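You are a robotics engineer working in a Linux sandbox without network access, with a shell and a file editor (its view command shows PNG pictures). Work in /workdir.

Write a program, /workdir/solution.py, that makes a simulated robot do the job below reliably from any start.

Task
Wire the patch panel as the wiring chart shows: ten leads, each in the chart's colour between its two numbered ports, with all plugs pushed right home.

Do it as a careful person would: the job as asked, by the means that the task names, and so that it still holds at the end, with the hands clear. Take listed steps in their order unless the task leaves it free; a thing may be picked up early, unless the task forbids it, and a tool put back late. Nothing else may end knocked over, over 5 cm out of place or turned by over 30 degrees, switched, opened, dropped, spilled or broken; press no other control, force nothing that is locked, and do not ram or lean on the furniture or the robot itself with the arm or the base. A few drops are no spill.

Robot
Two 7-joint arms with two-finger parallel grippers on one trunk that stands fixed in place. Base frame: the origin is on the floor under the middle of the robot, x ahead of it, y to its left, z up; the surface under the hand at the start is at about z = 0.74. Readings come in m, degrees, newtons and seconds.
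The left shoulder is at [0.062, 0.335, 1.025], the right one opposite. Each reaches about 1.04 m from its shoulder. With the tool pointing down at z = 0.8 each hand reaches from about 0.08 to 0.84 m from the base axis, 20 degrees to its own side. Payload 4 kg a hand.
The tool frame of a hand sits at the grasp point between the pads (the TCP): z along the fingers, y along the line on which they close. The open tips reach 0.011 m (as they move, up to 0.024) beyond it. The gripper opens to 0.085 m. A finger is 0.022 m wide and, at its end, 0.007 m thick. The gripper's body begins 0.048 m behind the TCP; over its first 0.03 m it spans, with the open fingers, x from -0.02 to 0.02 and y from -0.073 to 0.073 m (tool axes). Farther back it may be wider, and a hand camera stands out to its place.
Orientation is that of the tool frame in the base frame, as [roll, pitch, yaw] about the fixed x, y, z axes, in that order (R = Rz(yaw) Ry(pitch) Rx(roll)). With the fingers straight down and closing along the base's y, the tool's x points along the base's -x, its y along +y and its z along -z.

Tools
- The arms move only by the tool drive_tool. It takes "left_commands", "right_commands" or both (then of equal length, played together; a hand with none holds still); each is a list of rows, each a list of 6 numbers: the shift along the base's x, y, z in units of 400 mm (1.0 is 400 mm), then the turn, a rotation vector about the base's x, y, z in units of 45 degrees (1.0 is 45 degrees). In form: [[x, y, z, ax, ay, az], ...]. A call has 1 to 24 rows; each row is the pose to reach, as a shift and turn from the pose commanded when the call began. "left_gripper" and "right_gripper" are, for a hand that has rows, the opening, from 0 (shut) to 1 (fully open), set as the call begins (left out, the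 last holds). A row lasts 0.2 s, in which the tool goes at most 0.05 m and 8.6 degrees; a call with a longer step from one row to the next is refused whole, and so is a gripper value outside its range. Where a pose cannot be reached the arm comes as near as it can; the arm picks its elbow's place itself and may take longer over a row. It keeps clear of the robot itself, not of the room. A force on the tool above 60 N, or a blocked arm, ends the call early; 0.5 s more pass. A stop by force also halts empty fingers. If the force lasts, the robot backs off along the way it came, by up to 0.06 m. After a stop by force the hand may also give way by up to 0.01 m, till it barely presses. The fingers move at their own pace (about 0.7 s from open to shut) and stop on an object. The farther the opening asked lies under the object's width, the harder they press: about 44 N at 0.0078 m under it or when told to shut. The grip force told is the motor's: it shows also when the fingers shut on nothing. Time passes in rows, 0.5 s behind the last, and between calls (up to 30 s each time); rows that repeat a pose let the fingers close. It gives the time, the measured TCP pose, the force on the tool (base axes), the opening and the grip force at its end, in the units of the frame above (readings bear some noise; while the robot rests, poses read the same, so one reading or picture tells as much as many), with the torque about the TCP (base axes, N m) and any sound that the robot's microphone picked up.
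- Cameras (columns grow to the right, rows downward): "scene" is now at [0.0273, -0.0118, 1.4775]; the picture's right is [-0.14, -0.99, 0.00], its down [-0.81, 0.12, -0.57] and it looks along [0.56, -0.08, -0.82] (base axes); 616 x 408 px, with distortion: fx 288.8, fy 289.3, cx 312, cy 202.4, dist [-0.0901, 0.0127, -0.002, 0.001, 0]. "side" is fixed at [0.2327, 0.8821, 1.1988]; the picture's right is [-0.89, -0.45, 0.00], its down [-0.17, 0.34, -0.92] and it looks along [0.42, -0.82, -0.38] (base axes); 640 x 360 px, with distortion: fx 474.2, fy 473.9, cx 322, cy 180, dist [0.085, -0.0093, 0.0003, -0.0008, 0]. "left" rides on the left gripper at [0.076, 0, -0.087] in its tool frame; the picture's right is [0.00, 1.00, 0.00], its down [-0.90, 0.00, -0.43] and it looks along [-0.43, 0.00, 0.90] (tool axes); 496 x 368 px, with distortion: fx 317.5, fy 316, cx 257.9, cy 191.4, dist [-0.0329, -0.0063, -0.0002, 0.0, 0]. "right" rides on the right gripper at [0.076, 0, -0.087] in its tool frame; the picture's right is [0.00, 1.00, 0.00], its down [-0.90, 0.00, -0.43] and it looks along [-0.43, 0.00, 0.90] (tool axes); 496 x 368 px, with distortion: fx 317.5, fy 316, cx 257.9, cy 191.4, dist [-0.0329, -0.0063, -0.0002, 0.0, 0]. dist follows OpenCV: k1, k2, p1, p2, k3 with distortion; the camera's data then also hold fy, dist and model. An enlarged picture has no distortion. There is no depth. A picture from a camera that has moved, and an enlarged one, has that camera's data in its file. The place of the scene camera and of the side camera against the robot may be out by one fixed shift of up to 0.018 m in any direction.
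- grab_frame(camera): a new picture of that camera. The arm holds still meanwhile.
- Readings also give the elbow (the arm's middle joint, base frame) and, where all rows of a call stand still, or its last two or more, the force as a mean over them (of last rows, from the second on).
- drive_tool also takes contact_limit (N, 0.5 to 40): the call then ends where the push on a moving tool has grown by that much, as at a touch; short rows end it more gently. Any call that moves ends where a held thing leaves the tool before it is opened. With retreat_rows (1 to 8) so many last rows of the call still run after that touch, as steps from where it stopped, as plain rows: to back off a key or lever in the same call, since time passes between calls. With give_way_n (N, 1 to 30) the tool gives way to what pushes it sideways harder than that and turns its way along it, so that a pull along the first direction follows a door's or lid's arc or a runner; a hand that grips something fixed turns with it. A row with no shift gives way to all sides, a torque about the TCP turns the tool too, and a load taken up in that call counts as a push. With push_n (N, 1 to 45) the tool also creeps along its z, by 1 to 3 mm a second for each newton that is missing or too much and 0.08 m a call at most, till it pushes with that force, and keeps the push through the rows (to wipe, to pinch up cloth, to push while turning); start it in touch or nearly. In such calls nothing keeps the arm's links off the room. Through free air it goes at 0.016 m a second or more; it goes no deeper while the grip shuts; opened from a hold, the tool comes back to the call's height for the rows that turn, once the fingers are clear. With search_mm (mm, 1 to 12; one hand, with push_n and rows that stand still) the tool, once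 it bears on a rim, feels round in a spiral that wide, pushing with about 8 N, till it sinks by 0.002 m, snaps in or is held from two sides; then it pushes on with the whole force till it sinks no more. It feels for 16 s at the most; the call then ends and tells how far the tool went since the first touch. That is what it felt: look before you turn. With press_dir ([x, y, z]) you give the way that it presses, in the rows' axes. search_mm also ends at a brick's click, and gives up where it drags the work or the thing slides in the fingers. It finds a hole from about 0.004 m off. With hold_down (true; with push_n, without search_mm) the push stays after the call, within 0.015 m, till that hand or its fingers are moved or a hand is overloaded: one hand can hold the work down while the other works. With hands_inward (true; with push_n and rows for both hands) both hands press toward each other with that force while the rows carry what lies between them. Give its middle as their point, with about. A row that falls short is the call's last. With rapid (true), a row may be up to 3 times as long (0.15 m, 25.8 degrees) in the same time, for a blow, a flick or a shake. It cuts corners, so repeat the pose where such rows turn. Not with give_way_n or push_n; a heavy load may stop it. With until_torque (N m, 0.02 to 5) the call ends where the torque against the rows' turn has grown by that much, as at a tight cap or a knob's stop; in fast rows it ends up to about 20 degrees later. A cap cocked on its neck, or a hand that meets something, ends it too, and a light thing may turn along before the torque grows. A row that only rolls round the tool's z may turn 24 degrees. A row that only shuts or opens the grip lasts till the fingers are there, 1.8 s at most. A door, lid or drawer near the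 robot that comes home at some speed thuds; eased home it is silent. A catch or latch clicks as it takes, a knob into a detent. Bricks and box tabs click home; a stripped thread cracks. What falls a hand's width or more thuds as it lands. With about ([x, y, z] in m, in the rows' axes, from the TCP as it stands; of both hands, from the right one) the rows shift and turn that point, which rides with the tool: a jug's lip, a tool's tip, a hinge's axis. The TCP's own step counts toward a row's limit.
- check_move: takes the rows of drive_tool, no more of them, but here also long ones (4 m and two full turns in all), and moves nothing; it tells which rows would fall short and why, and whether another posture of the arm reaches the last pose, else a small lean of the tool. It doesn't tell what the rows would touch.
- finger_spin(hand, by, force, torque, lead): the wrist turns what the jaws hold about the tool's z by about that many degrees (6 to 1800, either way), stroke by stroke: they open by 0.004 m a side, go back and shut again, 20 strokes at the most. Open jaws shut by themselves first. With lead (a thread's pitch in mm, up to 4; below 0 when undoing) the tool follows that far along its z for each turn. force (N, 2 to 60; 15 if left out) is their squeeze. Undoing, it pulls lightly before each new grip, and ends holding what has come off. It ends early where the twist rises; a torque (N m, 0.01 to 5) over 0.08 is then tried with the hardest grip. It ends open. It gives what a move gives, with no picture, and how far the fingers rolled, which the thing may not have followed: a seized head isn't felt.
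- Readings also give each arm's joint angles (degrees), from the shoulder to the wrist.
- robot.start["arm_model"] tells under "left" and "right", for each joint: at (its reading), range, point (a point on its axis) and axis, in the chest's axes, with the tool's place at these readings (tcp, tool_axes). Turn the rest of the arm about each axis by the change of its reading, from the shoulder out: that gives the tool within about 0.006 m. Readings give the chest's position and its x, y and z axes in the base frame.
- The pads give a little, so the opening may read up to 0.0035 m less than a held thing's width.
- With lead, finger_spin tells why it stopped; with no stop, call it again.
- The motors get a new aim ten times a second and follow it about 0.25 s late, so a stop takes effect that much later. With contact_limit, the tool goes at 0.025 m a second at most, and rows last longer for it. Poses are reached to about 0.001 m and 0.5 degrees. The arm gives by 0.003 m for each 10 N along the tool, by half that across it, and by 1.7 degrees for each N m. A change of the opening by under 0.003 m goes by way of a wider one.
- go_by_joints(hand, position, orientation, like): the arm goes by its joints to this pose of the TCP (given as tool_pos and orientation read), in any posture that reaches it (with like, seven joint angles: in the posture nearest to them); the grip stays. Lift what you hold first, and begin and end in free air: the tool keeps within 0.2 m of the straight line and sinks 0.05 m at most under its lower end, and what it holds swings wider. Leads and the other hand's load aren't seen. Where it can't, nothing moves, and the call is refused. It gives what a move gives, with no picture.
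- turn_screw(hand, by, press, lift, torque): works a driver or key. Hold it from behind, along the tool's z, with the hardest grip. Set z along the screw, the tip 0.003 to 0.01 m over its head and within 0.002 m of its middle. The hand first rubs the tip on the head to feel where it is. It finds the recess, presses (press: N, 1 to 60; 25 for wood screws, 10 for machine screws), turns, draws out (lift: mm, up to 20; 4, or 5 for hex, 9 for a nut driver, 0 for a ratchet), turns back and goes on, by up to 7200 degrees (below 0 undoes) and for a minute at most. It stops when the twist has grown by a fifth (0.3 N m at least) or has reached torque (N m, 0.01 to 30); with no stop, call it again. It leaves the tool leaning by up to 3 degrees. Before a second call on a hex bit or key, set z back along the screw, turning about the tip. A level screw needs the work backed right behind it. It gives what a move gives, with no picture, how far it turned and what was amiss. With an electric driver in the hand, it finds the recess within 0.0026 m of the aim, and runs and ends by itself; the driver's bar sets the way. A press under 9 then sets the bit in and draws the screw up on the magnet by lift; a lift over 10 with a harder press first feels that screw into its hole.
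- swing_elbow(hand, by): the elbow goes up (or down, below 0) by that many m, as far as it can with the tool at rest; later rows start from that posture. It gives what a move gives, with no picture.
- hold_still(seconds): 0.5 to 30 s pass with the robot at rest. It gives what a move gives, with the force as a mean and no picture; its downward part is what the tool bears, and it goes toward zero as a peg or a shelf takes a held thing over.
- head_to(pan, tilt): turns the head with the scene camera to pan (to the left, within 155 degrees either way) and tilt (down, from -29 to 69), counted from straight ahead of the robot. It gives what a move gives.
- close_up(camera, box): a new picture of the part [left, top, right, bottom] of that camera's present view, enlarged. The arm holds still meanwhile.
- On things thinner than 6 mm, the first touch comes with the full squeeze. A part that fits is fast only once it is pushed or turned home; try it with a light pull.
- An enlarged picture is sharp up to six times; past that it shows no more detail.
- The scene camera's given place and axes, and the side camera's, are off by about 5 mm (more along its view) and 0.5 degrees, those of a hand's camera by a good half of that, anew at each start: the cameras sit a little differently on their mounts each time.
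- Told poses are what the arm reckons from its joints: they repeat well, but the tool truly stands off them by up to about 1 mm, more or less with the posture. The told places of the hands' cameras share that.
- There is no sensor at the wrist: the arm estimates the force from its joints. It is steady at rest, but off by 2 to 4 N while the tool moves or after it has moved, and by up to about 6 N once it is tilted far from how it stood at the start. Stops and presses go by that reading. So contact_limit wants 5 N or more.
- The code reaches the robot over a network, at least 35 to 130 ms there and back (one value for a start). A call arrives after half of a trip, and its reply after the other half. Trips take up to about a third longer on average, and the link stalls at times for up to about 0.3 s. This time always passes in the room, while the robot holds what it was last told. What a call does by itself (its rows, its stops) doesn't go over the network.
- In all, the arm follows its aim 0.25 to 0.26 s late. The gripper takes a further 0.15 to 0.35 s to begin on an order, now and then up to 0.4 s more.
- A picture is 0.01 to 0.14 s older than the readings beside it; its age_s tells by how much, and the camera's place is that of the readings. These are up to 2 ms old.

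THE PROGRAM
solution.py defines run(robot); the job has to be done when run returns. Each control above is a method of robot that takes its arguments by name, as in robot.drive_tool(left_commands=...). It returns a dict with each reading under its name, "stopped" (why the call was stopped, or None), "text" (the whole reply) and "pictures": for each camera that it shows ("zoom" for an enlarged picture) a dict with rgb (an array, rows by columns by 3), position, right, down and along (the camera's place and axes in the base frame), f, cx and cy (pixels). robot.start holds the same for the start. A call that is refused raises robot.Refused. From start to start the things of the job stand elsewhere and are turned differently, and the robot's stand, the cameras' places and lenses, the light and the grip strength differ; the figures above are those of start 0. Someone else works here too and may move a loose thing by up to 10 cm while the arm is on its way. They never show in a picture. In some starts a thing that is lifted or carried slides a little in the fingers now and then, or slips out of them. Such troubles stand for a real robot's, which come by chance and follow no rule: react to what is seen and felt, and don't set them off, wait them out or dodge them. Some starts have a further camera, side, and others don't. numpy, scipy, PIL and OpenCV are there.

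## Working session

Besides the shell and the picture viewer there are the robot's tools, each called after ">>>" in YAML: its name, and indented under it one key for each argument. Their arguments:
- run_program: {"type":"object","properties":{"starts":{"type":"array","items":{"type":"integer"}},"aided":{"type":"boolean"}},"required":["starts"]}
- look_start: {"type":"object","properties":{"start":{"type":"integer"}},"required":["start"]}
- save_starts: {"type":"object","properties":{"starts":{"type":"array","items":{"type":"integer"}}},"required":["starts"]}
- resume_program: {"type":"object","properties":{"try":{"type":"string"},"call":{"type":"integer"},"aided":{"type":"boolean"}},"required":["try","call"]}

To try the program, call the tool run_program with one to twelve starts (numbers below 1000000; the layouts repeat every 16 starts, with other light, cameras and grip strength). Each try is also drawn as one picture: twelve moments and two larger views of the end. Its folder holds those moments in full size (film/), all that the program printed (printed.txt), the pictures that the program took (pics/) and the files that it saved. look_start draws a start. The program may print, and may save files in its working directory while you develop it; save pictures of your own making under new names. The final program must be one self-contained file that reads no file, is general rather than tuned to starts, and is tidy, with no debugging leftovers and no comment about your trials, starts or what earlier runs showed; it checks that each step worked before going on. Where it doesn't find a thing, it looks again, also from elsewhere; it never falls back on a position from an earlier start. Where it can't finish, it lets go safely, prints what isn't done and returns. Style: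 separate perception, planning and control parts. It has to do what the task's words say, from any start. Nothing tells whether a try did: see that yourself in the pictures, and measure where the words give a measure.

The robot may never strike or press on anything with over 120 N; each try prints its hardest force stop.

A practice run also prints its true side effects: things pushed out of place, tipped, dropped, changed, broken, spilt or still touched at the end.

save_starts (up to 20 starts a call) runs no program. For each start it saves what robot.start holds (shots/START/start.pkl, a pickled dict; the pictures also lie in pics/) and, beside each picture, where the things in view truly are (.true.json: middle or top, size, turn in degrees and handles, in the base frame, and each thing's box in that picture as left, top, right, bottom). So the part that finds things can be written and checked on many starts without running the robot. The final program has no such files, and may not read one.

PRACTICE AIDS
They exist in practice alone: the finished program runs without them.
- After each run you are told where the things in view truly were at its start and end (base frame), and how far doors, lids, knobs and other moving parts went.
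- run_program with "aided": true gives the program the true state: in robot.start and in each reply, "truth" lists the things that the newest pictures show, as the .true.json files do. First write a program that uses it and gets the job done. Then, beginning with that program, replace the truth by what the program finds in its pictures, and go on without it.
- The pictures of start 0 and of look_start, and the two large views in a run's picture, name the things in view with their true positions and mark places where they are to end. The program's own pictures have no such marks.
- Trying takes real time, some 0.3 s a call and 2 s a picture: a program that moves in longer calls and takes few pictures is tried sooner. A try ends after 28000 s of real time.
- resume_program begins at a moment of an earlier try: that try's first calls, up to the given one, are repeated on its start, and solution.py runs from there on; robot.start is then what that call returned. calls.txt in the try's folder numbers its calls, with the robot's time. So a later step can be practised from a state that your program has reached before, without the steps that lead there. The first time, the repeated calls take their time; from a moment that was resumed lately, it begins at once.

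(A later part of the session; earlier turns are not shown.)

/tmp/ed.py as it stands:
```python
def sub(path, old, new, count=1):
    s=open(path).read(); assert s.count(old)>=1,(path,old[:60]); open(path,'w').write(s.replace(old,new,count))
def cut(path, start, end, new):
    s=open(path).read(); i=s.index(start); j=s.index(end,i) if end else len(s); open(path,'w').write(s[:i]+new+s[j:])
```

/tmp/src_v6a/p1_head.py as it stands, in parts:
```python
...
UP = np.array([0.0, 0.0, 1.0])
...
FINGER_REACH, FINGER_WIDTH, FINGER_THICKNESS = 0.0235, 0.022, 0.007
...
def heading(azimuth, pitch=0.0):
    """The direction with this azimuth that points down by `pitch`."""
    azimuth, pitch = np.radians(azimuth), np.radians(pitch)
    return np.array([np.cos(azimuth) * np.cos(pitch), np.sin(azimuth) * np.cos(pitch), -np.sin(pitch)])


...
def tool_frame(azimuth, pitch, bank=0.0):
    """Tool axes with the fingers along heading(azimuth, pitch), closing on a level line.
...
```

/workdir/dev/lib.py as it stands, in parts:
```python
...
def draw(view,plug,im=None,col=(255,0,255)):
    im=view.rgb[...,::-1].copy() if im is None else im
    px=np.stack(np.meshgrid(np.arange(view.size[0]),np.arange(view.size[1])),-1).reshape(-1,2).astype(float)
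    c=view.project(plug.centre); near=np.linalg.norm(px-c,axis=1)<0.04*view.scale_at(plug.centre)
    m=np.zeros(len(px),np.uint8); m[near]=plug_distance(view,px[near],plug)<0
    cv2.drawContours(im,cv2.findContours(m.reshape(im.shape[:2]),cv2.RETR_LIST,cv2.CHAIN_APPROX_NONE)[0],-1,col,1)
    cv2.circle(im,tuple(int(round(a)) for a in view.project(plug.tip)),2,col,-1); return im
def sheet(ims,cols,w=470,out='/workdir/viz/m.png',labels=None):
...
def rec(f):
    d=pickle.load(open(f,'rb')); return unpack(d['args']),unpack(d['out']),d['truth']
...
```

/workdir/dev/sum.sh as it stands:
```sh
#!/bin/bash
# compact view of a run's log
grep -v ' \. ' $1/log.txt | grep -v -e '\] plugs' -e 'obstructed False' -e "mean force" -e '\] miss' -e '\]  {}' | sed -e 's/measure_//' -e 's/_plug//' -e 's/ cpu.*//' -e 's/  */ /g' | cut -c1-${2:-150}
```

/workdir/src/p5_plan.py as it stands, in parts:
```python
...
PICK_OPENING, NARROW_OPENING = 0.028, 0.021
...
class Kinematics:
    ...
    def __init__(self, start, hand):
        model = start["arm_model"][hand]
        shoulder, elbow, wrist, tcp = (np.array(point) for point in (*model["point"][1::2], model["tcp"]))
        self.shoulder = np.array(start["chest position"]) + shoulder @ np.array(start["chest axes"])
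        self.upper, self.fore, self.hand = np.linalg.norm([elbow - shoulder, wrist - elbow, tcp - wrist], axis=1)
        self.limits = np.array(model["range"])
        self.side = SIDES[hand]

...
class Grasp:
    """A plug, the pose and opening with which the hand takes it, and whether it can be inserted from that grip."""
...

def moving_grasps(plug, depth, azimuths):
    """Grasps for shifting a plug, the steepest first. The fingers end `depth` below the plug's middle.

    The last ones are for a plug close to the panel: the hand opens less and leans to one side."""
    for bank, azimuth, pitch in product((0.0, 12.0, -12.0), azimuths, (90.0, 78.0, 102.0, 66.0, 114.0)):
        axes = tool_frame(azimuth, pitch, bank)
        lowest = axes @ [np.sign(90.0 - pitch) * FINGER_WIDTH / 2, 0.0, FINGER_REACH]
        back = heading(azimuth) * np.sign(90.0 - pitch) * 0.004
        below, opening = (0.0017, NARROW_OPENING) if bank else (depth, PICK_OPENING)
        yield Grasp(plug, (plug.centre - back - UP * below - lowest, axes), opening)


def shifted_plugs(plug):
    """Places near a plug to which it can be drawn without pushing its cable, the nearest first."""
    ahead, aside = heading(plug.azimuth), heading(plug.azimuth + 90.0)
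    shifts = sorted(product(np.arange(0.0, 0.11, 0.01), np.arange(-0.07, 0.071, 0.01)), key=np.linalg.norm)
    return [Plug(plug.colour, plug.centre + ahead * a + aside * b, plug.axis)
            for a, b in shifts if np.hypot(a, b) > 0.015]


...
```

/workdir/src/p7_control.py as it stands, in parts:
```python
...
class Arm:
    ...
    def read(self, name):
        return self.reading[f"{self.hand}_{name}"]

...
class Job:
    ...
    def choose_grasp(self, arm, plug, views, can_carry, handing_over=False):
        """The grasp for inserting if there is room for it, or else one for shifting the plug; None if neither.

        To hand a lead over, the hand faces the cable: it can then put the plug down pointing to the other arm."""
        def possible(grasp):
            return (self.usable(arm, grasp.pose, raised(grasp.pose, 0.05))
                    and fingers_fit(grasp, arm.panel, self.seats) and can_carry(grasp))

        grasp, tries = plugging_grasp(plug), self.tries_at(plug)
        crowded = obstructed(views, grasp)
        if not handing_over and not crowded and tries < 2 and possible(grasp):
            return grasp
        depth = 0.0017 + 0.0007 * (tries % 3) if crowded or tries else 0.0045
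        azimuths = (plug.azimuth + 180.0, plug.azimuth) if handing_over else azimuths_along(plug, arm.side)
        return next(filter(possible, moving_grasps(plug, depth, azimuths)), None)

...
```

```bash
cd /workdir; for s in 300 301 309 311 314; do echo "$s anew injected $(grep -c 'FAULT anew' runs/024_start$s/log.txt) printed $(grep -c 'laid anew' runs/024_start$s/log.txt)"; done; dev/sum.sh runs/024_start211 150 | awk '/WIRE right green/{f=1} /WIRE right yellow/{exit} f' | cut -c1-110; cat > /tmp/a.py <<'E'
exec(open('/workdir/dev/lib.py').read())
import re
ims=[];lab=[]
txt=open('runs/024_start211/log.txt').read().split('WIRE right green')[1].split('WIRE right yellow')[0]
ns=[int(n) for n in re.findall(r'\[(\d+) \d+s\] measure_lying',txt)]
for n in ns[2:5]+ns[-3:]:
    a,o,_=rec(f'runs/024_start211/{n:04d}_measure_lying_plug.pkl')
    ims.append(draw(a[0][0],o)); lab.append(f'{n}')
sheet(ims,3,w=420,labels=lab)
E
python3 /tmp/a.py
```

```text
300 anew injected 2 printed 2
301 anew injected 3 printed 3
309 anew injected 0 printed 0
311 anew injected 3 printed 3
314 anew injected 3 printed 3
[361 706s] === WIRE right green lead, TESTER 11 to FIXTURE 11 checkpoint 361
[371 723s] lying green [0.3505 0.3346 0.7453] az -177 pitch -0 low -0.6 score 0.89 
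[371 723s] found by left zone side local [-0.1778 0.2554 -0.0396] az -177
[371 723s] grip left inserts False slant -90 bank 0
[396 787s] lying green [ 0.3742 -0.0648 0.7467] az -93 pitch 1 low 0.2 score 0.88 
[396 787s] found by right zone front local [-0.1545 -0.1435 -0.0385] az -93
[396 787s] grip right inserts True slant 60 bank 0
[406 807s] held green score 1.85 dtip ax 0.4 n -1.0 y 0.9 rot -0.4 
[408 812s] entered 1 11 [-0.3 0.5 -5.9]
[413 817s] seating_gap green 0.2 
[422 830s] lying green [ 0.3656 -0.0822 0.7496] az -144 pitch 17 low -0.4 score 0.87 
[422 830s] obstructed True
[422 830s] grip right inserts False slant 73 bank 0
[425 835s] PRINT green lead, TESTER 11 to FIXTURE 11: the fingers did not get down to the plug
[433 842s] lying green [ 0.3653 -0.0823 0.7491] az -144 pitch 16 low -0.8 score 0.87 
[433 842s] obstructed True
[433 842s] grip right inserts False slant 74 bank 0
[436 848s] PRINT green lead, TESTER 11 to FIXTURE 11: the fingers did not get down to the plug
[444 855s] lying green [ 0.3655 -0.0821 0.7495] az -144 pitch 17 low -0.5 score 0.87 
[444 855s] obstructed True
[444 855s] grip right inserts False slant 73 bank 0
[447 860s] PRINT green lead, TESTER 11 to FIXTURE 11: the fingers did not get down to the plug
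[455 867s] lying green [ 0.3655 -0.082 0.7493] az -144 pitch 16 low -0.6 score 0.87 
[455 867s] PRINT green lead, TESTER 11 to FIXTURE 11: the free plug cannot be taken where it lies, so the lead
[459 880s] seating_gap green 0.4 
[469 903s] held green score 2.38 dtip ax 0.3 n -0.8 y -0.5 rot -0.2 
[471 907s] entered 1 11 [-0.2 -0.2 -5.2]
[476 913s] seating_gap green 0.1 
[485 929s] lying green [ 0.363 -0.0839 0.7493] az -146 pitch 16 low -0.7 score 0.87 
[485 929s] obstructed True
[485 929s] grip right inserts False slant 74 bank 0
[488 935s] PRINT green lead, TESTER 11 to FIXTURE 11: the fingers did not get down to the plug
[496 942s] lying green [ 0.3629 -0.084 0.7499] az -146 pitch 17 low -0.1 score 0.86 
[496 942s] obstructed True
[496 942s] grip right inserts False slant 73 bank 0
[499 947s] PRINT green lead, TESTER 11 to FIXTURE 11: the fingers did not get down to the plug
[507 954s] lying green [ 0.3629 -0.0839 0.7495] az -146 pitch 17 low -0.5 score 0.87 
[507 954s] obstructed True
[507 954s] grip right inserts False slant 73 bank 0
[510 960s] PRINT green lead, TESTER 11 to FIXTURE 11: the fingers did not get down to the plug
[518 967s] lying green [ 0.3629 -0.0838 0.7497] az -146 pitch 17 low -0.3 score 0.86 
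[518 967s] PRINT green lead, TESTER 11 to FIXTURE 11: the free plug cannot be taken where it lies, so the lead
[522 980s] seating_gap green 0.1 
[532 1003s] held green score 2.25 dtip ax 0.3 n -1.8 y -0.1 rot -2.0 
[534 1007s] entered 1 11 [-0.7 -0.1 -6.5]
[539 1012s] seating_gap green 0.1 
[548 1029s] lying green [ 0.3675 -0.1202 0.7513] az -142 pitch 22 low -0.4 score 0.85 
[548 1029s] obstructed True
[548 1029s] grip right inserts False slant 68 bank 0
[563 1048s] lying green [ 0.3636 -0.0334 0.7507] az -151 pitch 20 low -0.2 score 0.87 
[563 1048s] grip right inserts True slant 60 bank 0
[570 1060s] held green score 2.46 dtip ax 0.4 n -0.7 y 0.7 rot -0.5 
[572 1063s] entered 0 11 [ 0. 0.9 -5.7]
[577 1069s] seating_gap green 0.4 
[579 1070s] seating_gap green 0.1 
```

View /workdir/viz/m.png

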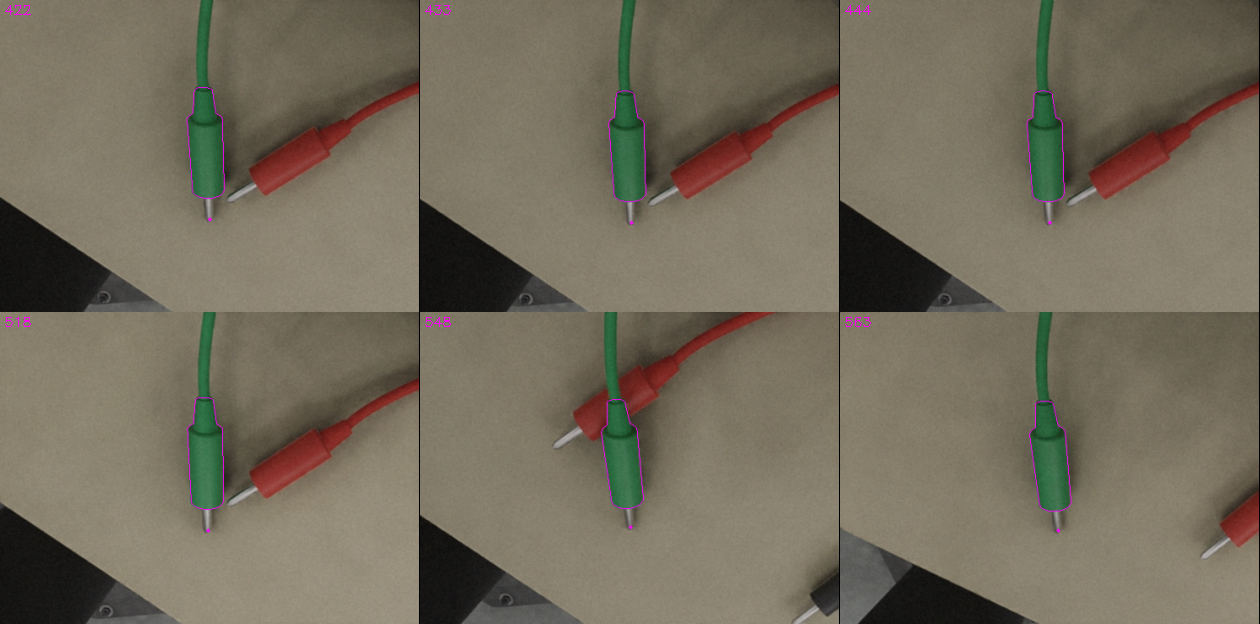

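```bash
cd /workdir; cp -r src /tmp/src_v6b; cat > /tmp/e.py <<'E'
exec(open('/workdir/dev/ed.py').read())
P='src/p5_plan.py'; C='src/p7_control.py'
cut(P,'def moving_grasps(','def shifted_plugs','''def moving_grasps(plug, azimuths, crowded, tries):
    """Grasps for shifting a plug, the steepest first; the last ones lean away from the panel.

    In a tight place the fingers end just below the plug's middle. On further tries they open less
    and take the plug nearer one of its ends."""
    middle = plug.centre + plug.axis * (0.0, -0.007, 0.007)[tries % 3]
    for bank, azimuth, pitch in product((0.0, 12.0, -12.0), azimuths, (90.0, 78.0, 102.0, 66.0, 114.0)):
        axes = tool_frame(azimuth, pitch, bank)
        lowest = axes @ [np.sign(90.0 - pitch) * FINGER_WIDTH / 2, 0.0, FINGER_REACH]
        back = heading(azimuth) * np.sign(90.0 - pitch) * 0.004
        depth = 0.0017 if bank else 0.0017 + 0.0007 * (tries % 3) if crowded or tries else 0.0045
        opening = NARROW_OPENING if bank or tries % 3 else PICK_OPENING
        yield Grasp(plug, (middle - back - UP * depth - lowest, axes), opening)


''')
sub(C,'''        depth = 0.0017 + 0.0007 * (tries % 3) if crowded or tries else 0.0045
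''','')
sub(C,'moving_grasps(plug, depth, azimuths)','moving_grasps(plug, azimuths, crowded, tries)')
import json
per=[[json.load(open(f'runs/023_start{s}/pics/000_left.json'))['position'],{"swap":1,"links":6,"faults":0}] for s in (211,218)]
open('/tmp/cfg.json','w').write(json.dumps({"scene":1,"faults":0.5,"kinds":["drop"],"per":per}))
E
python3 /tmp/e.py; dev/build.sh final; python3 dev/tidy.py; dev/build.sh "$(cat /tmp/cfg.json)"; df -h /workdir | tail -1
```

```text
1667 solution.py
longest 120 [] False False
1814 solution.py
/dev/vda        252G  6.5G   75G   8% /
```

>>> run_program:
  starts: [211,218,320,322,324,326,328,335]
  aided: true

```text
start 211: the program ran to its end; ended at 1016 s after 559 calls; force stops 0; side effects: none; picture: runs/025_start211/film.png
truly, at the start (base frame, m): red patch lead middle [0.518, -0.152, 0.743]; red plug middle [0.662, -0.176, 0.746], turned -102.0 degrees; red plug middle [0.381, -0.104, 0.746], turned -109.0 degrees; blue patch lead middle [0.563, 0.426, 0.743]; blue plug middle [0.708, 0.409, 0.746], turned -93.0 degrees; blue plug middle [0.417, 0.426, 0.746], turned -93.0 degrees; yellow patch lead middle [0.554, -0.352, 0.743]; yellow plug middle [0.7, -0.355, 0.746], turned -94.0 degrees; yellow plug middle [0.409, -0.333, 0.746], turned -94.0 degrees; black patch lead middle [0.584, 0.348, 0.743]; black plug middle [0.729, 0.335, 0.746], turned -92.0 degrees; black plug middle [0.438, 0.34, 0.746], turned -87.0 degrees; green patch lead middle [0.605, -0.278, 0.743]; green plug middle [0.751, -0.264, 0.746], turned -88.0 degrees; green plug middle [0.459, -0.276, 0.746], turned -88.0 degrees; red patch lead middle [0.581, 0.549, 0.743]
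truly, at the end (base frame, m): red patch lead middle [0.518, -0.152, 0.743]; red plug middle [0.662, -0.176, 0.746], turned -102.0 degrees; red plug middle [0.38, -0.104, 0.746], turned -108.0 degrees; blue patch lead middle [0.53, 0.01, 0.869]; blue plug middle [0.483, 0.0, 0.797], turned 118.0 degrees; blue plug middle [0.573, -0.032, 0.797], turned 18.0 degrees; yellow patch lead middle [0.554, -0.352, 0.743]; yellow plug middle [0.7, -0.355, 0.746], turned -94.0 degrees; yellow plug middle [0.409, -0.333, 0.746], turned -94.0 degrees; black patch lead middle [0.53, 0.047, 0.862]; black plug middle [0.483, 0.032, 0.797], turned 118.0 degrees; black plug middle [0.573, 0.0, 0.797], turned 19.0 degrees; green patch lead middle [0.525, 0.055, 0.868]; green plug middle [0.483, 0.096, 0.797], turned 62.0 degrees; green plug middle [0.573, 0.064, 0.797], turned 161.0 degrees; red patch lead middle [0.539, 0.085, 0.852]
green lead, TESTER 11 to FIXTURE 11: the fingers did not get down to the plug
end 1015.4 calls 558 filled 12

start 218: the program ran to its end; ended at 908 s after 513 calls; force stops 0; side effects: none; picture: runs/025_start218/film.png
truly, at the start (base frame, m): red patch lead middle [0.605, -0.109, 0.743]; red plug middle [0.751, -0.098, 0.746], turned -89.0 degrees; red plug middle [0.459, -0.102, 0.746], turned -89.0 degrees; blue patch lead middle [0.594, 0.473, 0.743]; blue plug middle [0.74, 0.46, 0.746], turned -92.0 degrees; blue plug middle [0.448, 0.47, 0.746], turned -92.0 degrees; yellow patch lead middle [0.606, -0.331, 0.743]; yellow plug middle [0.752, -0.341, 0.746], turned -97.0 degrees; yellow plug middle [0.462, -0.306, 0.746], turned -97.0 degrees; black patch lead middle [0.64, 0.379, 0.743]; black plug middle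 [0.786, 0.377, 0.746], turned -87.0 degrees; black plug middle [0.495, 0.364, 0.746], turned -87.0 degrees; green patch lead middle [0.638, -0.142, 0.743]; green plug middle [0.784, -0.134, 0.746], turned -90.0 degrees; green plug middle [0.492, -0.134, 0.746], turned -90.0 degrees; red patch lead middle [0.684, 0.596, 0.743]
truly, at the end (base frame, m): red patch lead middle [0.605, -0.109, 0.743]; red plug middle [0.751, -0.099, 0.746], turned -89.0 degrees; red plug middle [0.459, -0.102, 0.746], turned -90.0 degrees; blue patch lead middle [0.63, 0.06, 0.867]; blue plug middle [0.583, 0.05, 0.797], turned 117.0 degrees; blue plug middle [0.673, 0.018, 0.797], turned 13.0 degrees; yellow patch lead middle [0.606, -0.331, 0.743]; yellow plug middle [0.752, -0.341, 0.746], turned -97.0 degrees; yellow plug middle [0.462, -0.306, 0.746], turned -97.0 degrees; black patch lead middle [0.633, 0.099, 0.86]; black plug middle [0.583, 0.082, 0.797], turned 122.0 degrees; black plug middle [0.673, 0.05, 0.797], turned 3.0 degrees; green patch lead middle [0.626, 0.105, 0.868]; green plug middle [0.583, 0.146, 0.797], turned 55.0 degrees; green plug middle [0.673, 0.114, 0.797], turned 170.0 degrees; red patch lead middle [0.639, 0.137, 0.845]
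end 907.4 calls 513 filled 12

start 320: the program ran to its end; ended at 1403 s after 816 calls; force stops 1, the hardest at 60 N; side effects: none; picture: runs/025_start320/film.png
truly, at the start (base frame, m): red patch lead middle [0.598, -0.266, 0.743]; red plug middle [0.744, -0.276, 0.746], turned -97.0 degrees; red plug middle [0.454, -0.24, 0.746], turned -97.0 degrees; blue patch lead middle [0.638, 0.359, 0.743]; blue plug middle [0.781, 0.387, 0.746], turned -76.0 degrees; blue plug middle [0.498, 0.316, 0.746], turned -76.0 degrees; yellow patch lead middle [0.577, -0.495, 0.743]; yellow plug middle [0.723, -0.488, 0.746], turned -91.0 degrees; yellow plug middle [0.431, -0.485, 0.746], turned -91.0 degrees; black patch lead middle [0.597, 0.213, 0.743]; black plug middle [0.743, 0.215, 0.746], turned -86.0 degrees; black plug middle [0.452, 0.194, 0.746], turned -86.0 degrees; green patch lead middle [0.542, -0.364, 0.744]; green plug middle [0.662, -0.299, 0.746], turned -47.0 degrees; green plug middle [0.403, -0.351, 0.746], turned -103.0 degrees; red patch lead middle [0.649, 0.433, 0.743]
truly, at the end (base frame, m): red patch lead middle [0.589, -0.018, 0.854]; red plug middle [0.533, -0.036, 0.797], turned 134.0 degrees; red plug middle [0.623, -0.068, 0.797], turned -21.0 degrees; blue patch lead middle [0.585, 0.07, 0.852]; blue plug middle [0.533, 0.092, 0.797], turned 31.0 degrees; blue plug middle [0.623, 0.124, 0.797], turned -159.0 degrees; yellow patch lead middle [0.58, -0.154, 0.845]; yellow plug middle [0.533, -0.196, 0.797], turned 132.0 degrees; yellow plug middle [0.623, -0.196, 0.797], turned -19.0 degrees; black patch lead middle [0.588, -0.008, 0.837]; black plug middle [0.533, 0.028, 0.797], turned 44.0 degrees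; black plug middle [0.623, 0.028, 0.797], turned -53.0 degrees; green patch lead middle [0.581, -0.127, 0.854]; green plug middle [0.533, -0.164, 0.797], turned 151.0 degrees; green plug middle [0.623, -0.164, 0.797], turned -15.0 degrees; red patch lead middle [0.56, 0.136, 0.809]
red lead, TESTER 8 to FIXTURE 7: the arm was stopped (injected drop)
green lead, TESTER 11 to FIXTURE 11: the arm was stopped (injected drop)
black lead, TESTER 5 to FIXTURE 5: the arm was stopped (injected drop)
blue lead, TESTER 2 to FIXTURE 3: the arm was stopped (injected drop)
red lead, TESTER 1 to FIXTURE 2: the arm was stopped (injected drop)
red lead, TESTER 1 to FIXTURE 2: the left arm was stopped (stopped (left hand): the force on the tool passed its limit at 60 N (the readings are from after the stop))
red lead, TESTER 1 to FIXTURE 2: the free plug cannot be taken where it lies, so the lead is laid anew
All ten leads are wired and pushed home.
end 1402.5 calls 816 filled 20

start 322: the program ran to its end; ended at 1629 s after 916 calls; force stops 0; side effects: pp yellow1 lead a on the floor; pp yellow1 lead b on the floor; picture: runs/025_start322/film.png
truly, at the start (base frame, m): red patch lead middle [0.535, -0.177, 0.743]; red plug middle [0.68, -0.162, 0.746], turned -92.0 degrees; red plug middle [0.39, -0.169, 0.746], turned -97.0 degrees; blue patch lead middle [0.541, 0.423, 0.743]; blue plug middle [0.687, 0.409, 0.746], turned -93.0 degrees; blue plug middle [0.395, 0.422, 0.746], turned -93.0 degrees; yellow patch lead middle [0.556, -0.341, 0.743]; yellow plug middle [0.702, -0.336, 0.746], turned -91.0 degrees; yellow plug middle [0.41, -0.33, 0.746], turned -91.0 degrees; black patch lead middle [0.605, 0.373, 0.743]; black plug middle [0.751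, 0.374, 0.746], turned -89.0 degrees; black plug middle [0.461, 0.358, 0.746], turned -93.0 degrees; green patch lead middle [0.501, -0.266, 0.743]; green plug middle [0.647, -0.254, 0.746], turned -88.0 degrees; green plug middle [0.355, -0.262, 0.746], turned -88.0 degrees; red patch lead middle [0.554, 0.52, 0.743]
truly, at the end (base frame, m): red patch lead middle [0.537, 0.077, 0.84]; red plug middle [0.483, 0.064, 0.797], turned 100.0 degrees; red plug middle [0.573, 0.032, 0.797], turned -90.0 degrees; blue patch lead middle [0.543, 0.173, 0.851]; blue plug middle [0.483, 0.192, 0.797], turned 59.0 degrees; blue plug middle [0.573, 0.224, 0.797], turned -158.0 degrees; yellow patch lead middle [0.21, -0.226, 0.004]; yellow plug middle [0.245, -0.368, 0.007], turned -179.0 degrees; yellow plug middle [0.17, -0.098, 0.006], turned -121.0 degrees; black patch lead middle [0.536, 0.089, 0.833]; black plug middle [0.483, 0.128, 0.797], turned 94.0 degrees; black plug middle [0.573, 0.128, 0.797], turned -164.0 degrees; green patch lead middle [0.533, -0.025, 0.851]; green plug middle [0.483, -0.064, 0.797], turned 124.0 degrees; green plug middle [0.573, -0.064, 0.797], turned -21.0 degrees; red patch lead middle [0.544, 0.203, 0.849]
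green lead, TESTER 7 to FIXTURE 6: the arm was stopped (injected drop)
red lead, TESTER 8 to FIXTURE 7: the arm was stopped (injected drop)
black lead, TESTER 9 to FIXTURE 8: the arm was stopped (injected drop)
yellow lead, TESTER 12 to FIXTURE 12: the arm was stopped (injected drop)
black lead, TESTER 5 to FIXTURE 5: the arm was stopped (injected drop)
black lead, TESTER 5 to FIXTURE 5: the free plug cannot be taken where it lies, so the lead is laid anew
yellow lead, TESTER 3 to FIXTURE 4: no loose yellow lead was found
blue lead, TESTER 2 to FIXTURE 3: the arm was stopped (injected drop)
red lead, TESTER 1 to FIXTURE 2: the arm was stopped (injected drop)
red lead, TESTER 1 to FIXTURE 2: the free plug cannot be taken where it lies, so the lead is laid anew
Not done: yellow lead, TESTER 3 to FIXTURE 4.
end 1628.2 calls 916 filled 18

start 324: the program ran to its end; ended at 1146 s after 697 calls; force stops 0; side effects: none; picture: runs/025_start324/film.png
truly, at the start (base frame, m): red patch lead middle [0.632, -0.128, 0.743]; red plug middle [0.778, -0.127, 0.746], turned -93.0 degrees; red plug middle [0.487, -0.112, 0.746], turned -93.0 degrees; blue patch lead middle [0.628, 0.526, 0.745]; blue plug middle [0.775, 0.529, 0.746], turned 84.0 degrees; blue plug middle [0.482, 0.515, 0.746], turned 102.0 degrees; yellow patch lead middle [0.622, -0.338, 0.743]; yellow plug middle [0.765, -0.369, 0.746], turned -106.0 degrees; yellow plug middle [0.484, -0.291, 0.746], turned -106.0 degrees; black patch lead middle [0.568, 0.389, 0.743]; black plug middle [0.714, 0.384, 0.746], turned -89.0 degrees; black plug middle [0.423, 0.377, 0.746], turned -89.0 degrees; green patch lead middle [0.578, -0.208, 0.743]; green plug middle [0.724, -0.204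, 0.746], turned -92.0 degrees; green plug middle [0.432, -0.195, 0.746], turned -92.0 degrees; red patch lead middle [0.585, 0.569, 0.743]
truly, at the end (base frame, m): red patch lead middle [0.585, 0.135, 0.85]; red plug middle [0.533, 0.114, 0.797], turned 165.0 degrees; red plug middle [0.623, 0.082, 0.797], turned -18.0 degrees; blue patch lead middle [0.584, 0.228, 0.861]; blue plug middle [0.533, 0.242, 0.797], turned -161.0 degrees; blue plug middle [0.623, 0.274, 0.797], turned 37.0 degrees; yellow patch lead middle [0.596, 0.195, 0.851]; yellow plug middle [0.533, 0.21, 0.797], turned 8.0 degrees; yellow plug middle [0.623, 0.242, 0.797], turned -73.0 degrees; black patch lead middle [0.584, 0.138, 0.839]; black plug middle [0.533, 0.178, 0.797], turned 58.0 degrees; black plug middle [0.623, 0.178, 0.797], turned -159.0 degrees; green patch lead middle [0.582, 0.024, 0.854]; green plug middle [0.533, -0.014, 0.797], turned 136.0 degrees; green plug middle [0.623, -0.014, 0.797], turned -18.0 degrees; red patch lead middle [0.59, 0.254, 0.853]
green lead, TESTER 11 to FIXTURE 11: the arm was stopped (injected drop)
yellow lead, TESTER 3 to FIXTURE 4: the arm was stopped (injected drop)
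All ten leads are wired and pushed home.
end 1145.6 calls 697 filled 20

start 326: the program ran to its end; ended at 1302 s after 787 calls; force stops 0; side effects: none; picture: runs/025_start326/film.png
truly, at the start (base frame, m): red patch lead middle [0.579, -0.26, 0.743]; red plug middle [0.724, -0.273, 0.746], turned -98.0 degrees; red plug middle [0.436, -0.23, 0.746], turned -98.0 degrees; blue patch lead middle [0.557, 0.316, 0.743]; blue plug middle [0.703, 0.309, 0.746], turned -90.0 degrees; blue plug middle [0.411, 0.307, 0.746], turned -90.0 degrees; yellow patch lead middle [0.62, -0.474, 0.743]; yellow plug middle [0.764, -0.451, 0.746], turned -84.0 degrees; yellow plug middle [0.474, -0.481, 0.746], turned -84.0 degrees; black patch lead middle [0.572, 0.214, 0.743]; black plug middle [0.718, 0.22, 0.746], turned -85.0 degrees; black plug middle [0.428, 0.192, 0.746], turned -85.0 degrees; green patch lead middle [0.576, -0.36, 0.743]; green plug middle [0.722, -0.355, 0.746], turned -92.0 degrees; green plug middle [0.431, -0.347, 0.746], turned -92.0 degrees; red patch lead middle [0.574, 0.43, 0.743]
truly, at the end (base frame, m): red patch lead middle [0.585, -0.018, 0.856]; red plug middle [0.533, -0.036, 0.797], turned 177.0 degrees; red plug middle [0.623, -0.068, 0.797], turned -19.0 degrees; blue patch lead middle [0.587, -0.086, 0.862]; blue plug middle [0.533, -0.1, 0.797], turned 121.0 degrees; blue plug middle [0.623, -0.132, 0.797], turned -24.0 degrees; yellow patch lead middle [0.588, -0.173, 0.819]; yellow plug middle [0.623, -0.196, 0.797], turned 127.0 degrees; yellow plug middle [0.533, -0.196, 0.797], turned -132.0 degrees; black patch lead middle [0.585, -0.012, 0.843]; black plug middle [0.533, 0.028, 0.797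], turned 61.0 degrees; black plug middle [0.623, 0.028, 0.797], turned -159.0 degrees; green patch lead middle [0.583, -0.126, 0.853]; green plug middle [0.533, -0.164, 0.797], turned 121.0 degrees; green plug middle [0.623, -0.164, 0.797], turned -17.0 degrees; red patch lead middle [0.591, 0.103, 0.851]
green lead, TESTER 7 to FIXTURE 6: the arm was stopped (injected drop)
green lead, TESTER 7 to FIXTURE 6: the free plug cannot be taken where it lies, so the lead is laid anew
black lead, TESTER 9 to FIXTURE 8: the arm was stopped (injected drop)
blue lead, TESTER 10 to FIXTURE 9: the arm was stopped (injected drop)
yellow lead, TESTER 12 to FIXTURE 12: the arm was stopped (injected drop)
blue lead, TESTER 2 to FIXTURE 3: the arm was stopped (injected drop)
All ten leads are wired and pushed home.
end 1301.3 calls 787 filled 20

start 328: the program ran to its end; ended at 1288 s after 797 calls; force stops 0; side effects: none; picture: runs/025_start328/film.png
truly, at the start (base frame, m): red patch lead middle [0.526, -0.072, 0.743]; red plug middle [0.672, -0.068, 0.746], turned -92.0 degrees; red plug middle [0.381, -0.058, 0.746], turned -92.0 degrees; blue patch lead middle [0.526, 0.52, 0.743]; blue plug middle [0.672, 0.516, 0.746], turned -88.0 degrees; blue plug middle [0.38, 0.508, 0.746], turned -88.0 degrees; yellow patch lead middle [0.573, -0.253, 0.743]; yellow plug middle [0.719, -0.246, 0.746], turned -90.0 degrees; yellow plug middle [0.427, -0.244, 0.746], turned -90.0 degrees; black patch lead middle [0.514, 0.429, 0.743]; black plug middle [0.66, 0.439, 0.746], turned -83.0 degrees; black plug middle [0.37, 0.403, 0.746], turned -83.0 degrees; green patch lead middle [0.54, -0.164, 0.743]; green plug middle [0.685, -0.147, 0.746], turned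 -87.0 degrees; green plug middle [0.393, -0.164, 0.746], turned -87.0 degrees; red patch lead middle [0.525, 0.641, 0.743]
truly, at the end (base frame, m): red patch lead middle [0.517, 0.147, 0.815]; red plug middle [0.483, 0.164, 0.797], turned -180.0 degrees; red plug middle [0.573, 0.132, 0.797], turned 73.0 degrees; blue patch lead middle [0.538, 0.118, 0.858]; blue plug middle [0.483, 0.1, 0.797], turned 123.0 degrees; blue plug middle [0.573, 0.068, 0.797], turned 2.0 degrees; yellow patch lead middle [0.53, 0.046, 0.845]; yellow plug middle [0.483, 0.004, 0.797], turned 112.0 degrees; yellow plug middle [0.573, 0.004, 0.797], turned -18.0 degrees; black patch lead middle [0.537, 0.189, 0.846]; black plug middle [0.483, 0.228, 0.797], turned 68.0 degrees; black plug middle [0.573, 0.228, 0.797], turned -163.0 degrees; green patch lead middle [0.533, 0.074, 0.852]; green plug middle [0.483, 0.036, 0.797], turned 119.0 degrees; green plug middle [0.573, 0.036, 0.797], turned -15.0 degrees; red patch lead middle [0.541, 0.303, 0.851]
red lead, TESTER 8 to FIXTURE 7: the arm was stopped (injected drop)
black lead, TESTER 9 to FIXTURE 8: the arm was stopped (injected drop)
yellow lead, TESTER 12 to FIXTURE 12: the arm was stopped (injected drop)
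yellow lead, TESTER 3 to FIXTURE 4: the arm was stopped (injected drop)
All ten leads are wired and pushed home.
end 1287.4 calls 796 filled 20

start 335: the program ran to its end; ended at 1305 s after 787 calls; force stops 0; side effects: none; picture: runs/025_start335/film.png
truly, at the start (base frame, m): red patch lead middle [0.566, -0.08, 0.743]; red plug middle [0.712, -0.076, 0.746], turned -92.0 degrees; red plug middle [0.421, -0.066, 0.746], turned -92.0 degrees; blue patch lead middle [0.655, 0.513, 0.743]; blue plug middle [0.799, 0.488, 0.746], turned -97.0 degrees; blue plug middle [0.509, 0.522, 0.746], turned -97.0 degrees; yellow patch lead middle [0.535, -0.293, 0.743]; yellow plug middle [0.677, -0.328, 0.746], turned -107.0 degrees; yellow plug middle [0.398, -0.243, 0.746], turned -107.0 degrees; black patch lead middle [0.655, 0.455, 0.743]; black plug middle [0.8, 0.441, 0.746], turned -95.0 degrees; black plug middle [0.509, 0.46, 0.746], turned -102.0 degrees; green patch lead middle [0.662, -0.145, 0.744]; green plug middle [0.802, -0.099, 0.746], turned -79.0 degrees; green plug middle [0.528, -0.204, 0.749], turned -58.0 degrees; red patch lead middle [0.653, 0.605, 0.743]
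truly, at the end (base frame, m): red patch lead middle [0.577, 0.125, 0.816]; red plug middle [0.623, 0.132, 0.797], turned -169.0 degrees; red plug middle [0.533, 0.164, 0.797], turned -152.0 degrees; blue patch lead middle [0.58, 0.111, 0.868]; blue plug middle [0.533, 0.1, 0.797], turned 115.0 degrees; blue plug middle [0.623, 0.068, 0.797], turned 11.0 degrees; yellow patch lead middle [0.584, 0.246, 0.864]; yellow plug middle [0.533, 0.26, 0.797], turned 62.0 degrees; yellow plug middle [0.623, 0.292, 0.797], turned -174.0 degrees; black patch lead middle [0.584, 0.188, 0.84]; black plug middle [0.533, 0.228, 0.797], turned 60.0 degrees; black plug middle [0.623, 0.228, 0.797], turned -168.0 degrees; green patch lead middle [0.586, 0.072, 0.827]; green plug middle [0.623, 0.036, 0.797], turned -67.0 degrees; green plug middle [0.533, 0.036, 0.797], turned 57.0 degrees; red patch lead middle [0.591, 0.304, 0.852]
red lead, TESTER 8 to FIXTURE 7: the arm was stopped (injected drop)
blue lead, TESTER 10 to FIXTURE 9: the arm was stopped (injected drop)
green lead, TESTER 11 to FIXTURE 11: the arm was stopped (injected drop)
yellow lead, TESTER 3 to FIXTURE 4: the arm was stopped (injected drop)
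All ten leads are wired and pushed home.
end 1304.6 calls 787 filled 20
```

```bash
cd /workdir; dev/sum.sh runs/025_start322 150 | awk '/WIRE right yellow/{f=1} /WIRE left blue/{exit} f' | cut -c1-150; echo ------; dev/sum.sh runs/025_start320 150 | awk '/WIRE left red/{f=1} f' | cut -c1-150;  grep -B8 -A6 "PRINT.*60 N" runs/025_start320/log.txt | sed 's/  */ /g' | cut -c1-170
```

```text
[449 846s] === WIRE right yellow lead, TESTER 12 to FIXTURE 12 checkpoint 449
[457 860s] lying yellow [ 0.4122 -0.3304 0.7456] az 179 pitch -0 low -0.7 score 0.88 truth-est [-0.2116 0.3174 0.3558]
[457 860s] found by right zone side local [-0.117 -0.4105 -0.0397] az 179
[457 860s] grip right inserts True slant 60 bank 0
[464 877s] FAULT drop in ['advance', 'start_link', 'plug_first_end'] at [ 0.3666 -0.2086 1.0238]
[467 880s] PRINT yellow lead, TESTER 12 to FIXTURE 12: the arm was stopped (injected drop)
[479 902s] lying yellow [ 0.3672 -0.3033 0.7464] az 180 pitch 0 low -0.0 score 0.87 
[479 902s] found by right zone front local [-0.1619 -0.3834 -0.039 ] az 180
[479 902s] grip right inserts True slant 60 bank 0
[489 924s] held yellow score 2.61 dtip ax 0.4 n -0.3 y 0.6 rot -0.0 
[491 928s] entered 1 12 [ 0.1 -0.4 -4.8]
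[496 933s] seating_gap yellow 0.0 
[505 946s] lying yellow [ 0.3867 -0.1085 0.7543] az -168 pitch 31 low -1.2 score 0.86 
[505 946s] grip right inserts True slant 60 bank 0
[512 959s] held yellow score 2.60 dtip ax 0.1 n -0.1 y -0.1 rot -0.7 
[514 962s] entered 0 12 [-0.1 0.4 -5.2]
[519 968s] seating_gap yellow 0.0 
[521 969s] seating_gap yellow 0.0 
[524 972s] === WIRE left black lead, TESTER 5 to FIXTURE 5 checkpoint 524
[534 988s] lying black [0.4627 0.3586 0.7468] az -180 pitch 2 low 0.8 score 0.83 truth-est [-0.7398 -0.5551 -0.791 ]
[534 988s] found by left zone side local [-0.0659 0.2775 -0.0378] az -180
[534 988s] grip left inserts True slant 60 bank 0
[544 1009s] held black score 2.97 dtip ax 0.4 n -2.1 y -1.0 rot -2.2 truth-est [-0.7531 -2.4803 -1.3738]
[546 1013s] entered 1 5 [ 0.3 0.7 -5.5]
[551 1019s] seating_gap black 1.0 truth-est [-0.5683 -1.0366 0.3739]
[558 1028s] seating_gap black 0.0 truth-est [-0.5683 -1.0366 0.3739]
[567 1041s] lying black [0.3818 0.1552 0.7553] az 156 pitch 33 low -0.5 score 0.83 truth-est [-0.2881 -0.8693 -0.2588]
[567 1041s] grip left inserts True slant 60 bank 0
[573 1053s] FAULT drop in ['advance', 'finish_link', 'insert'] at [0.4251 0.1654 0.8492]
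[576 1056s] PRINT black lead, TESTER 5 to FIXTURE 5: the arm was stopped (injected drop)
[588 1075s] lying black [0.4188 0.0902 0.7808] az -173 pitch 71 low 13.7 score 0.31 
[597 1099s] lying black [0.4144 0.0886 0.7676] az -59 pitch -81 low 13.2 score 0.61 truth-est [-0.5354 0.6244 -3.54 ]
[606 1121s] lying black [0.4153 0.0874 0.781 ] az 100 pitch 78 low 13.0 score 0.61 
[606 1121s] PRINT black lead, TESTER 5 to FIXTURE 5: the free plug cannot be taken where it lies, so the lead is laid anew
[610 1135s] seating_gap black 0.1 truth-est [-0.5683 -1.0366 0.3739]
[620 1157s] held black score 2.90 dtip ax 0.4 n -0.8 y -0.5 rot -0.2 truth-est [-0.3617 -1.546 0.5759]
[622 1162s] entered 1 5 [-0. 0.5 -6.7]
[627 1167s] seating_gap black 0.8 truth-est [-0.5683 -1.0366 0.3739]
[634 1176s] seating_gap black 0.3 truth-est [-0.5683 -1.0366 0.3739]
[643 1192s] lying black [0.3841 0.1537 0.7567] az 137 pitch 38 low -1.2 score 0.84 truth-est [ 0.0429 -0.8108 0.5381]
[643 1192s] grip left inserts True slant 60 bank 0
[650 1202s] held black score 2.66 dtip ax 0.7 n -3.0 y -0.9 rot -2.6 truth-est [-0.5771 -1.6135 0.5276]
[652 1206s] entered 0 5 [ 0.4 0.6 -6. ]
[657 1212s] seating_gap black 0.4 truth-est [-0.5683 -1.0524 0.3739]
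[664 1220s] seating_gap black 0.4 truth-est [-0.5683 -1.0524 0.3739]
[666 1222s] seating_gap black 0.1 truth-est [-0.5683 -1.0366 0.3739]
[669 1223s] === WIRE left yellow lead, TESTER 3 to FIXTURE 4 checkpoint 669
[733 1343s] PRINT yellow lead, TESTER 3 to FIXTURE 4: no loose yellow lead was found
------
[684 1170s] === WIRE left red lead, TESTER 1 to FIXTURE 2 checkpoint 684
[692 1184s] lying red [0.5087 0.401 0.7447] az -170 pitch -0 low -1.2 score 0.88 
[692 1184s] found by left zone side local [-0.0683 0.4208 -0.0401] az -170
[692 1184s] grip left inserts True slant 60 bank 0
[702 1206s] held red score 2.72 dtip ax 1.0 n -2.4 y -0.0 rot -0.3 
[704 1211s] entered 1 1 [ 0.1 0.4 -4.7]
[709 1216s] seating_gap red 0.0 
[718 1229s] lying red [0.4364 0.1891 0.7534] az 154 pitch 30 low -1.3 score 0.88 
[718 1229s] grip left inserts True slant 60 bank 0
[724 1240s] FAULT drop in ['advance', 'finish_link', 'insert'] at [0.4718 0.1601 0.851 ]
[727 1243s] PRINT red lead, TESTER 1 to FIXTURE 2: the arm was stopped (injected drop)
[737 1256s] lying red [0.4716 0.1301 0.7651] az -28 pitch -66 low 10.1 score 0.73 
[737 1256s] grip left inserts False slant -156 bank 0
[749 1283s] PRINT red lead, TESTER 1 to FIXTURE 2: the left arm was stopped (stopped (left hand): the force on the tool passed its limit at 60 N (the 
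[757 1297s] PRINT red lead, TESTER 1 to FIXTURE 2: the free plug cannot be taken where it lies, so the lead is laid anew
[760 1308s] seating_gap red 2.4 
[762 1310s] seating_gap red 2.5 
[772 1333s] held red score 2.54 dtip ax 0.2 n 0.1 y 0.6 rot 0.6 
[774 1337s] entered 1 1 [-0.7 -0.1 -5.9]
[779 1343s] seating_gap red 0.2 
[790 1366s] lying red [0.4345 0.2426 0.7491] az 51 pitch 20 low -1.1 score 0.88 
[790 1366s] grip left inserts True slant 60 bank 0
[797 1379s] held red score 2.72 dtip ax 1.0 n -1.4 y -0.0 rot 1.4 
[799 1382s] entered 0 2 [ 0.1 -0.4 -6. ]
[804 1388s] seating_gap red 0.0 
[806 1390s] seating_gap red 0.0 
[816 1402s] PRINT All ten leads are wired and pushed home.
[742 1272s] . drive l [0.4204, 0.1266, 0.8633] F [6.9, 1.3, -1.8] w 0.0121 q [-15, 67, -91, 107, 67, 84, 99] 
[743 1274s] . drive l [0.4201, 0.1262, 0.7844] F [4.7, -0.6, 1.5] w 0.0121 q [-14, 74, -84, 111, 77, 78, 95] 
[744 1275s] . drive l [0.4202, 0.1263, 0.7847] F [2.7, -1.2, 0.0] w 0.0121 q [-14, 74, -84, 111, 77, 78, 95] {'contact_limit': 8.0} {'stopped': "stopped in row 3 (left ha
[745 1276s] . drive l [0.4193, 0.1255, 0.7842] F [3.3, -0.4, 0.0] w 0.0284 q [-14, 74, -84, 111, 77, 78, 95] {'left_gripper': 0.32941176470588235} 
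[746 1277s] . drive l [0.4189, 0.1261, 0.834] F [-0.1, 0.5, -2.8] w 0.0284 q [-14, 69, -88, 109, 71, 82, 97] 
[747 1279s] . drive l [0.4274, 0.1318, 0.9468] F [22.5, 5.3, -16.5] w 0.0288 q [-16, 59, -96, 99, 59, 92, 103] 
[748 1280s] . drive l [0.4229, 0.1287, 0.9529] F [28.4, 7.4, -20.3] w 0.0293 q [-16, 59, -98, 99, 58, 92, 104] 
[749 1283s] . go_by l [0.4158, 0.1365, 0.9598] F [0.9, 0.2, 0.6] w 0.0323 q [-19, 55, -96, 101, 56, 87, 85] {'stopped': 'stopped (left hand): the force on the tool passed
[749 1283s] PRINT red lead, TESTER 1 to FIXTURE 2: the left arm was stopped (stopped (left hand): the force on the tool passed its limit at 60 N (the readings are from af
[750 1289s] . go_by l [0.3997, 0.2121, 0.9551] F [1.1, -0.1, -1.3] w 0.0297 q [-44, 32, -87, 117, 40, 57, -26] {'stops so far': '1, the hardest at 60 N'}
[751 1291s] . drive l [0.4001, 0.2118, 0.8603] F [1.9, 0.1, 0.1] w 0.0275 q [-32, 37, -69, 126, 55, 42, -38] {'left_gripper': 0.32941176470588235} {'stops so far': '1, th
[752 1291s] plugs red []
[753 1293s] . drive l [0.3988, 0.155, 0.9807] F [0.2, 0.0, -1.3] w 0.0275 q [-23, 22, -71, 110, 32, 60, -62] {'left_gripper': 0.32941176470588235} {'stops so far': '1, th
[754 1293s] plugs red []
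[755 1296s] . go_by l [0.4282, 0.3061, 0.9798] F [-0.6, -1.6, -1.8] w 0.0275 q [-57, 34, -92, 112, 44, 66, -50] {'stops so far': '1, the hardest at 60 N'}
```

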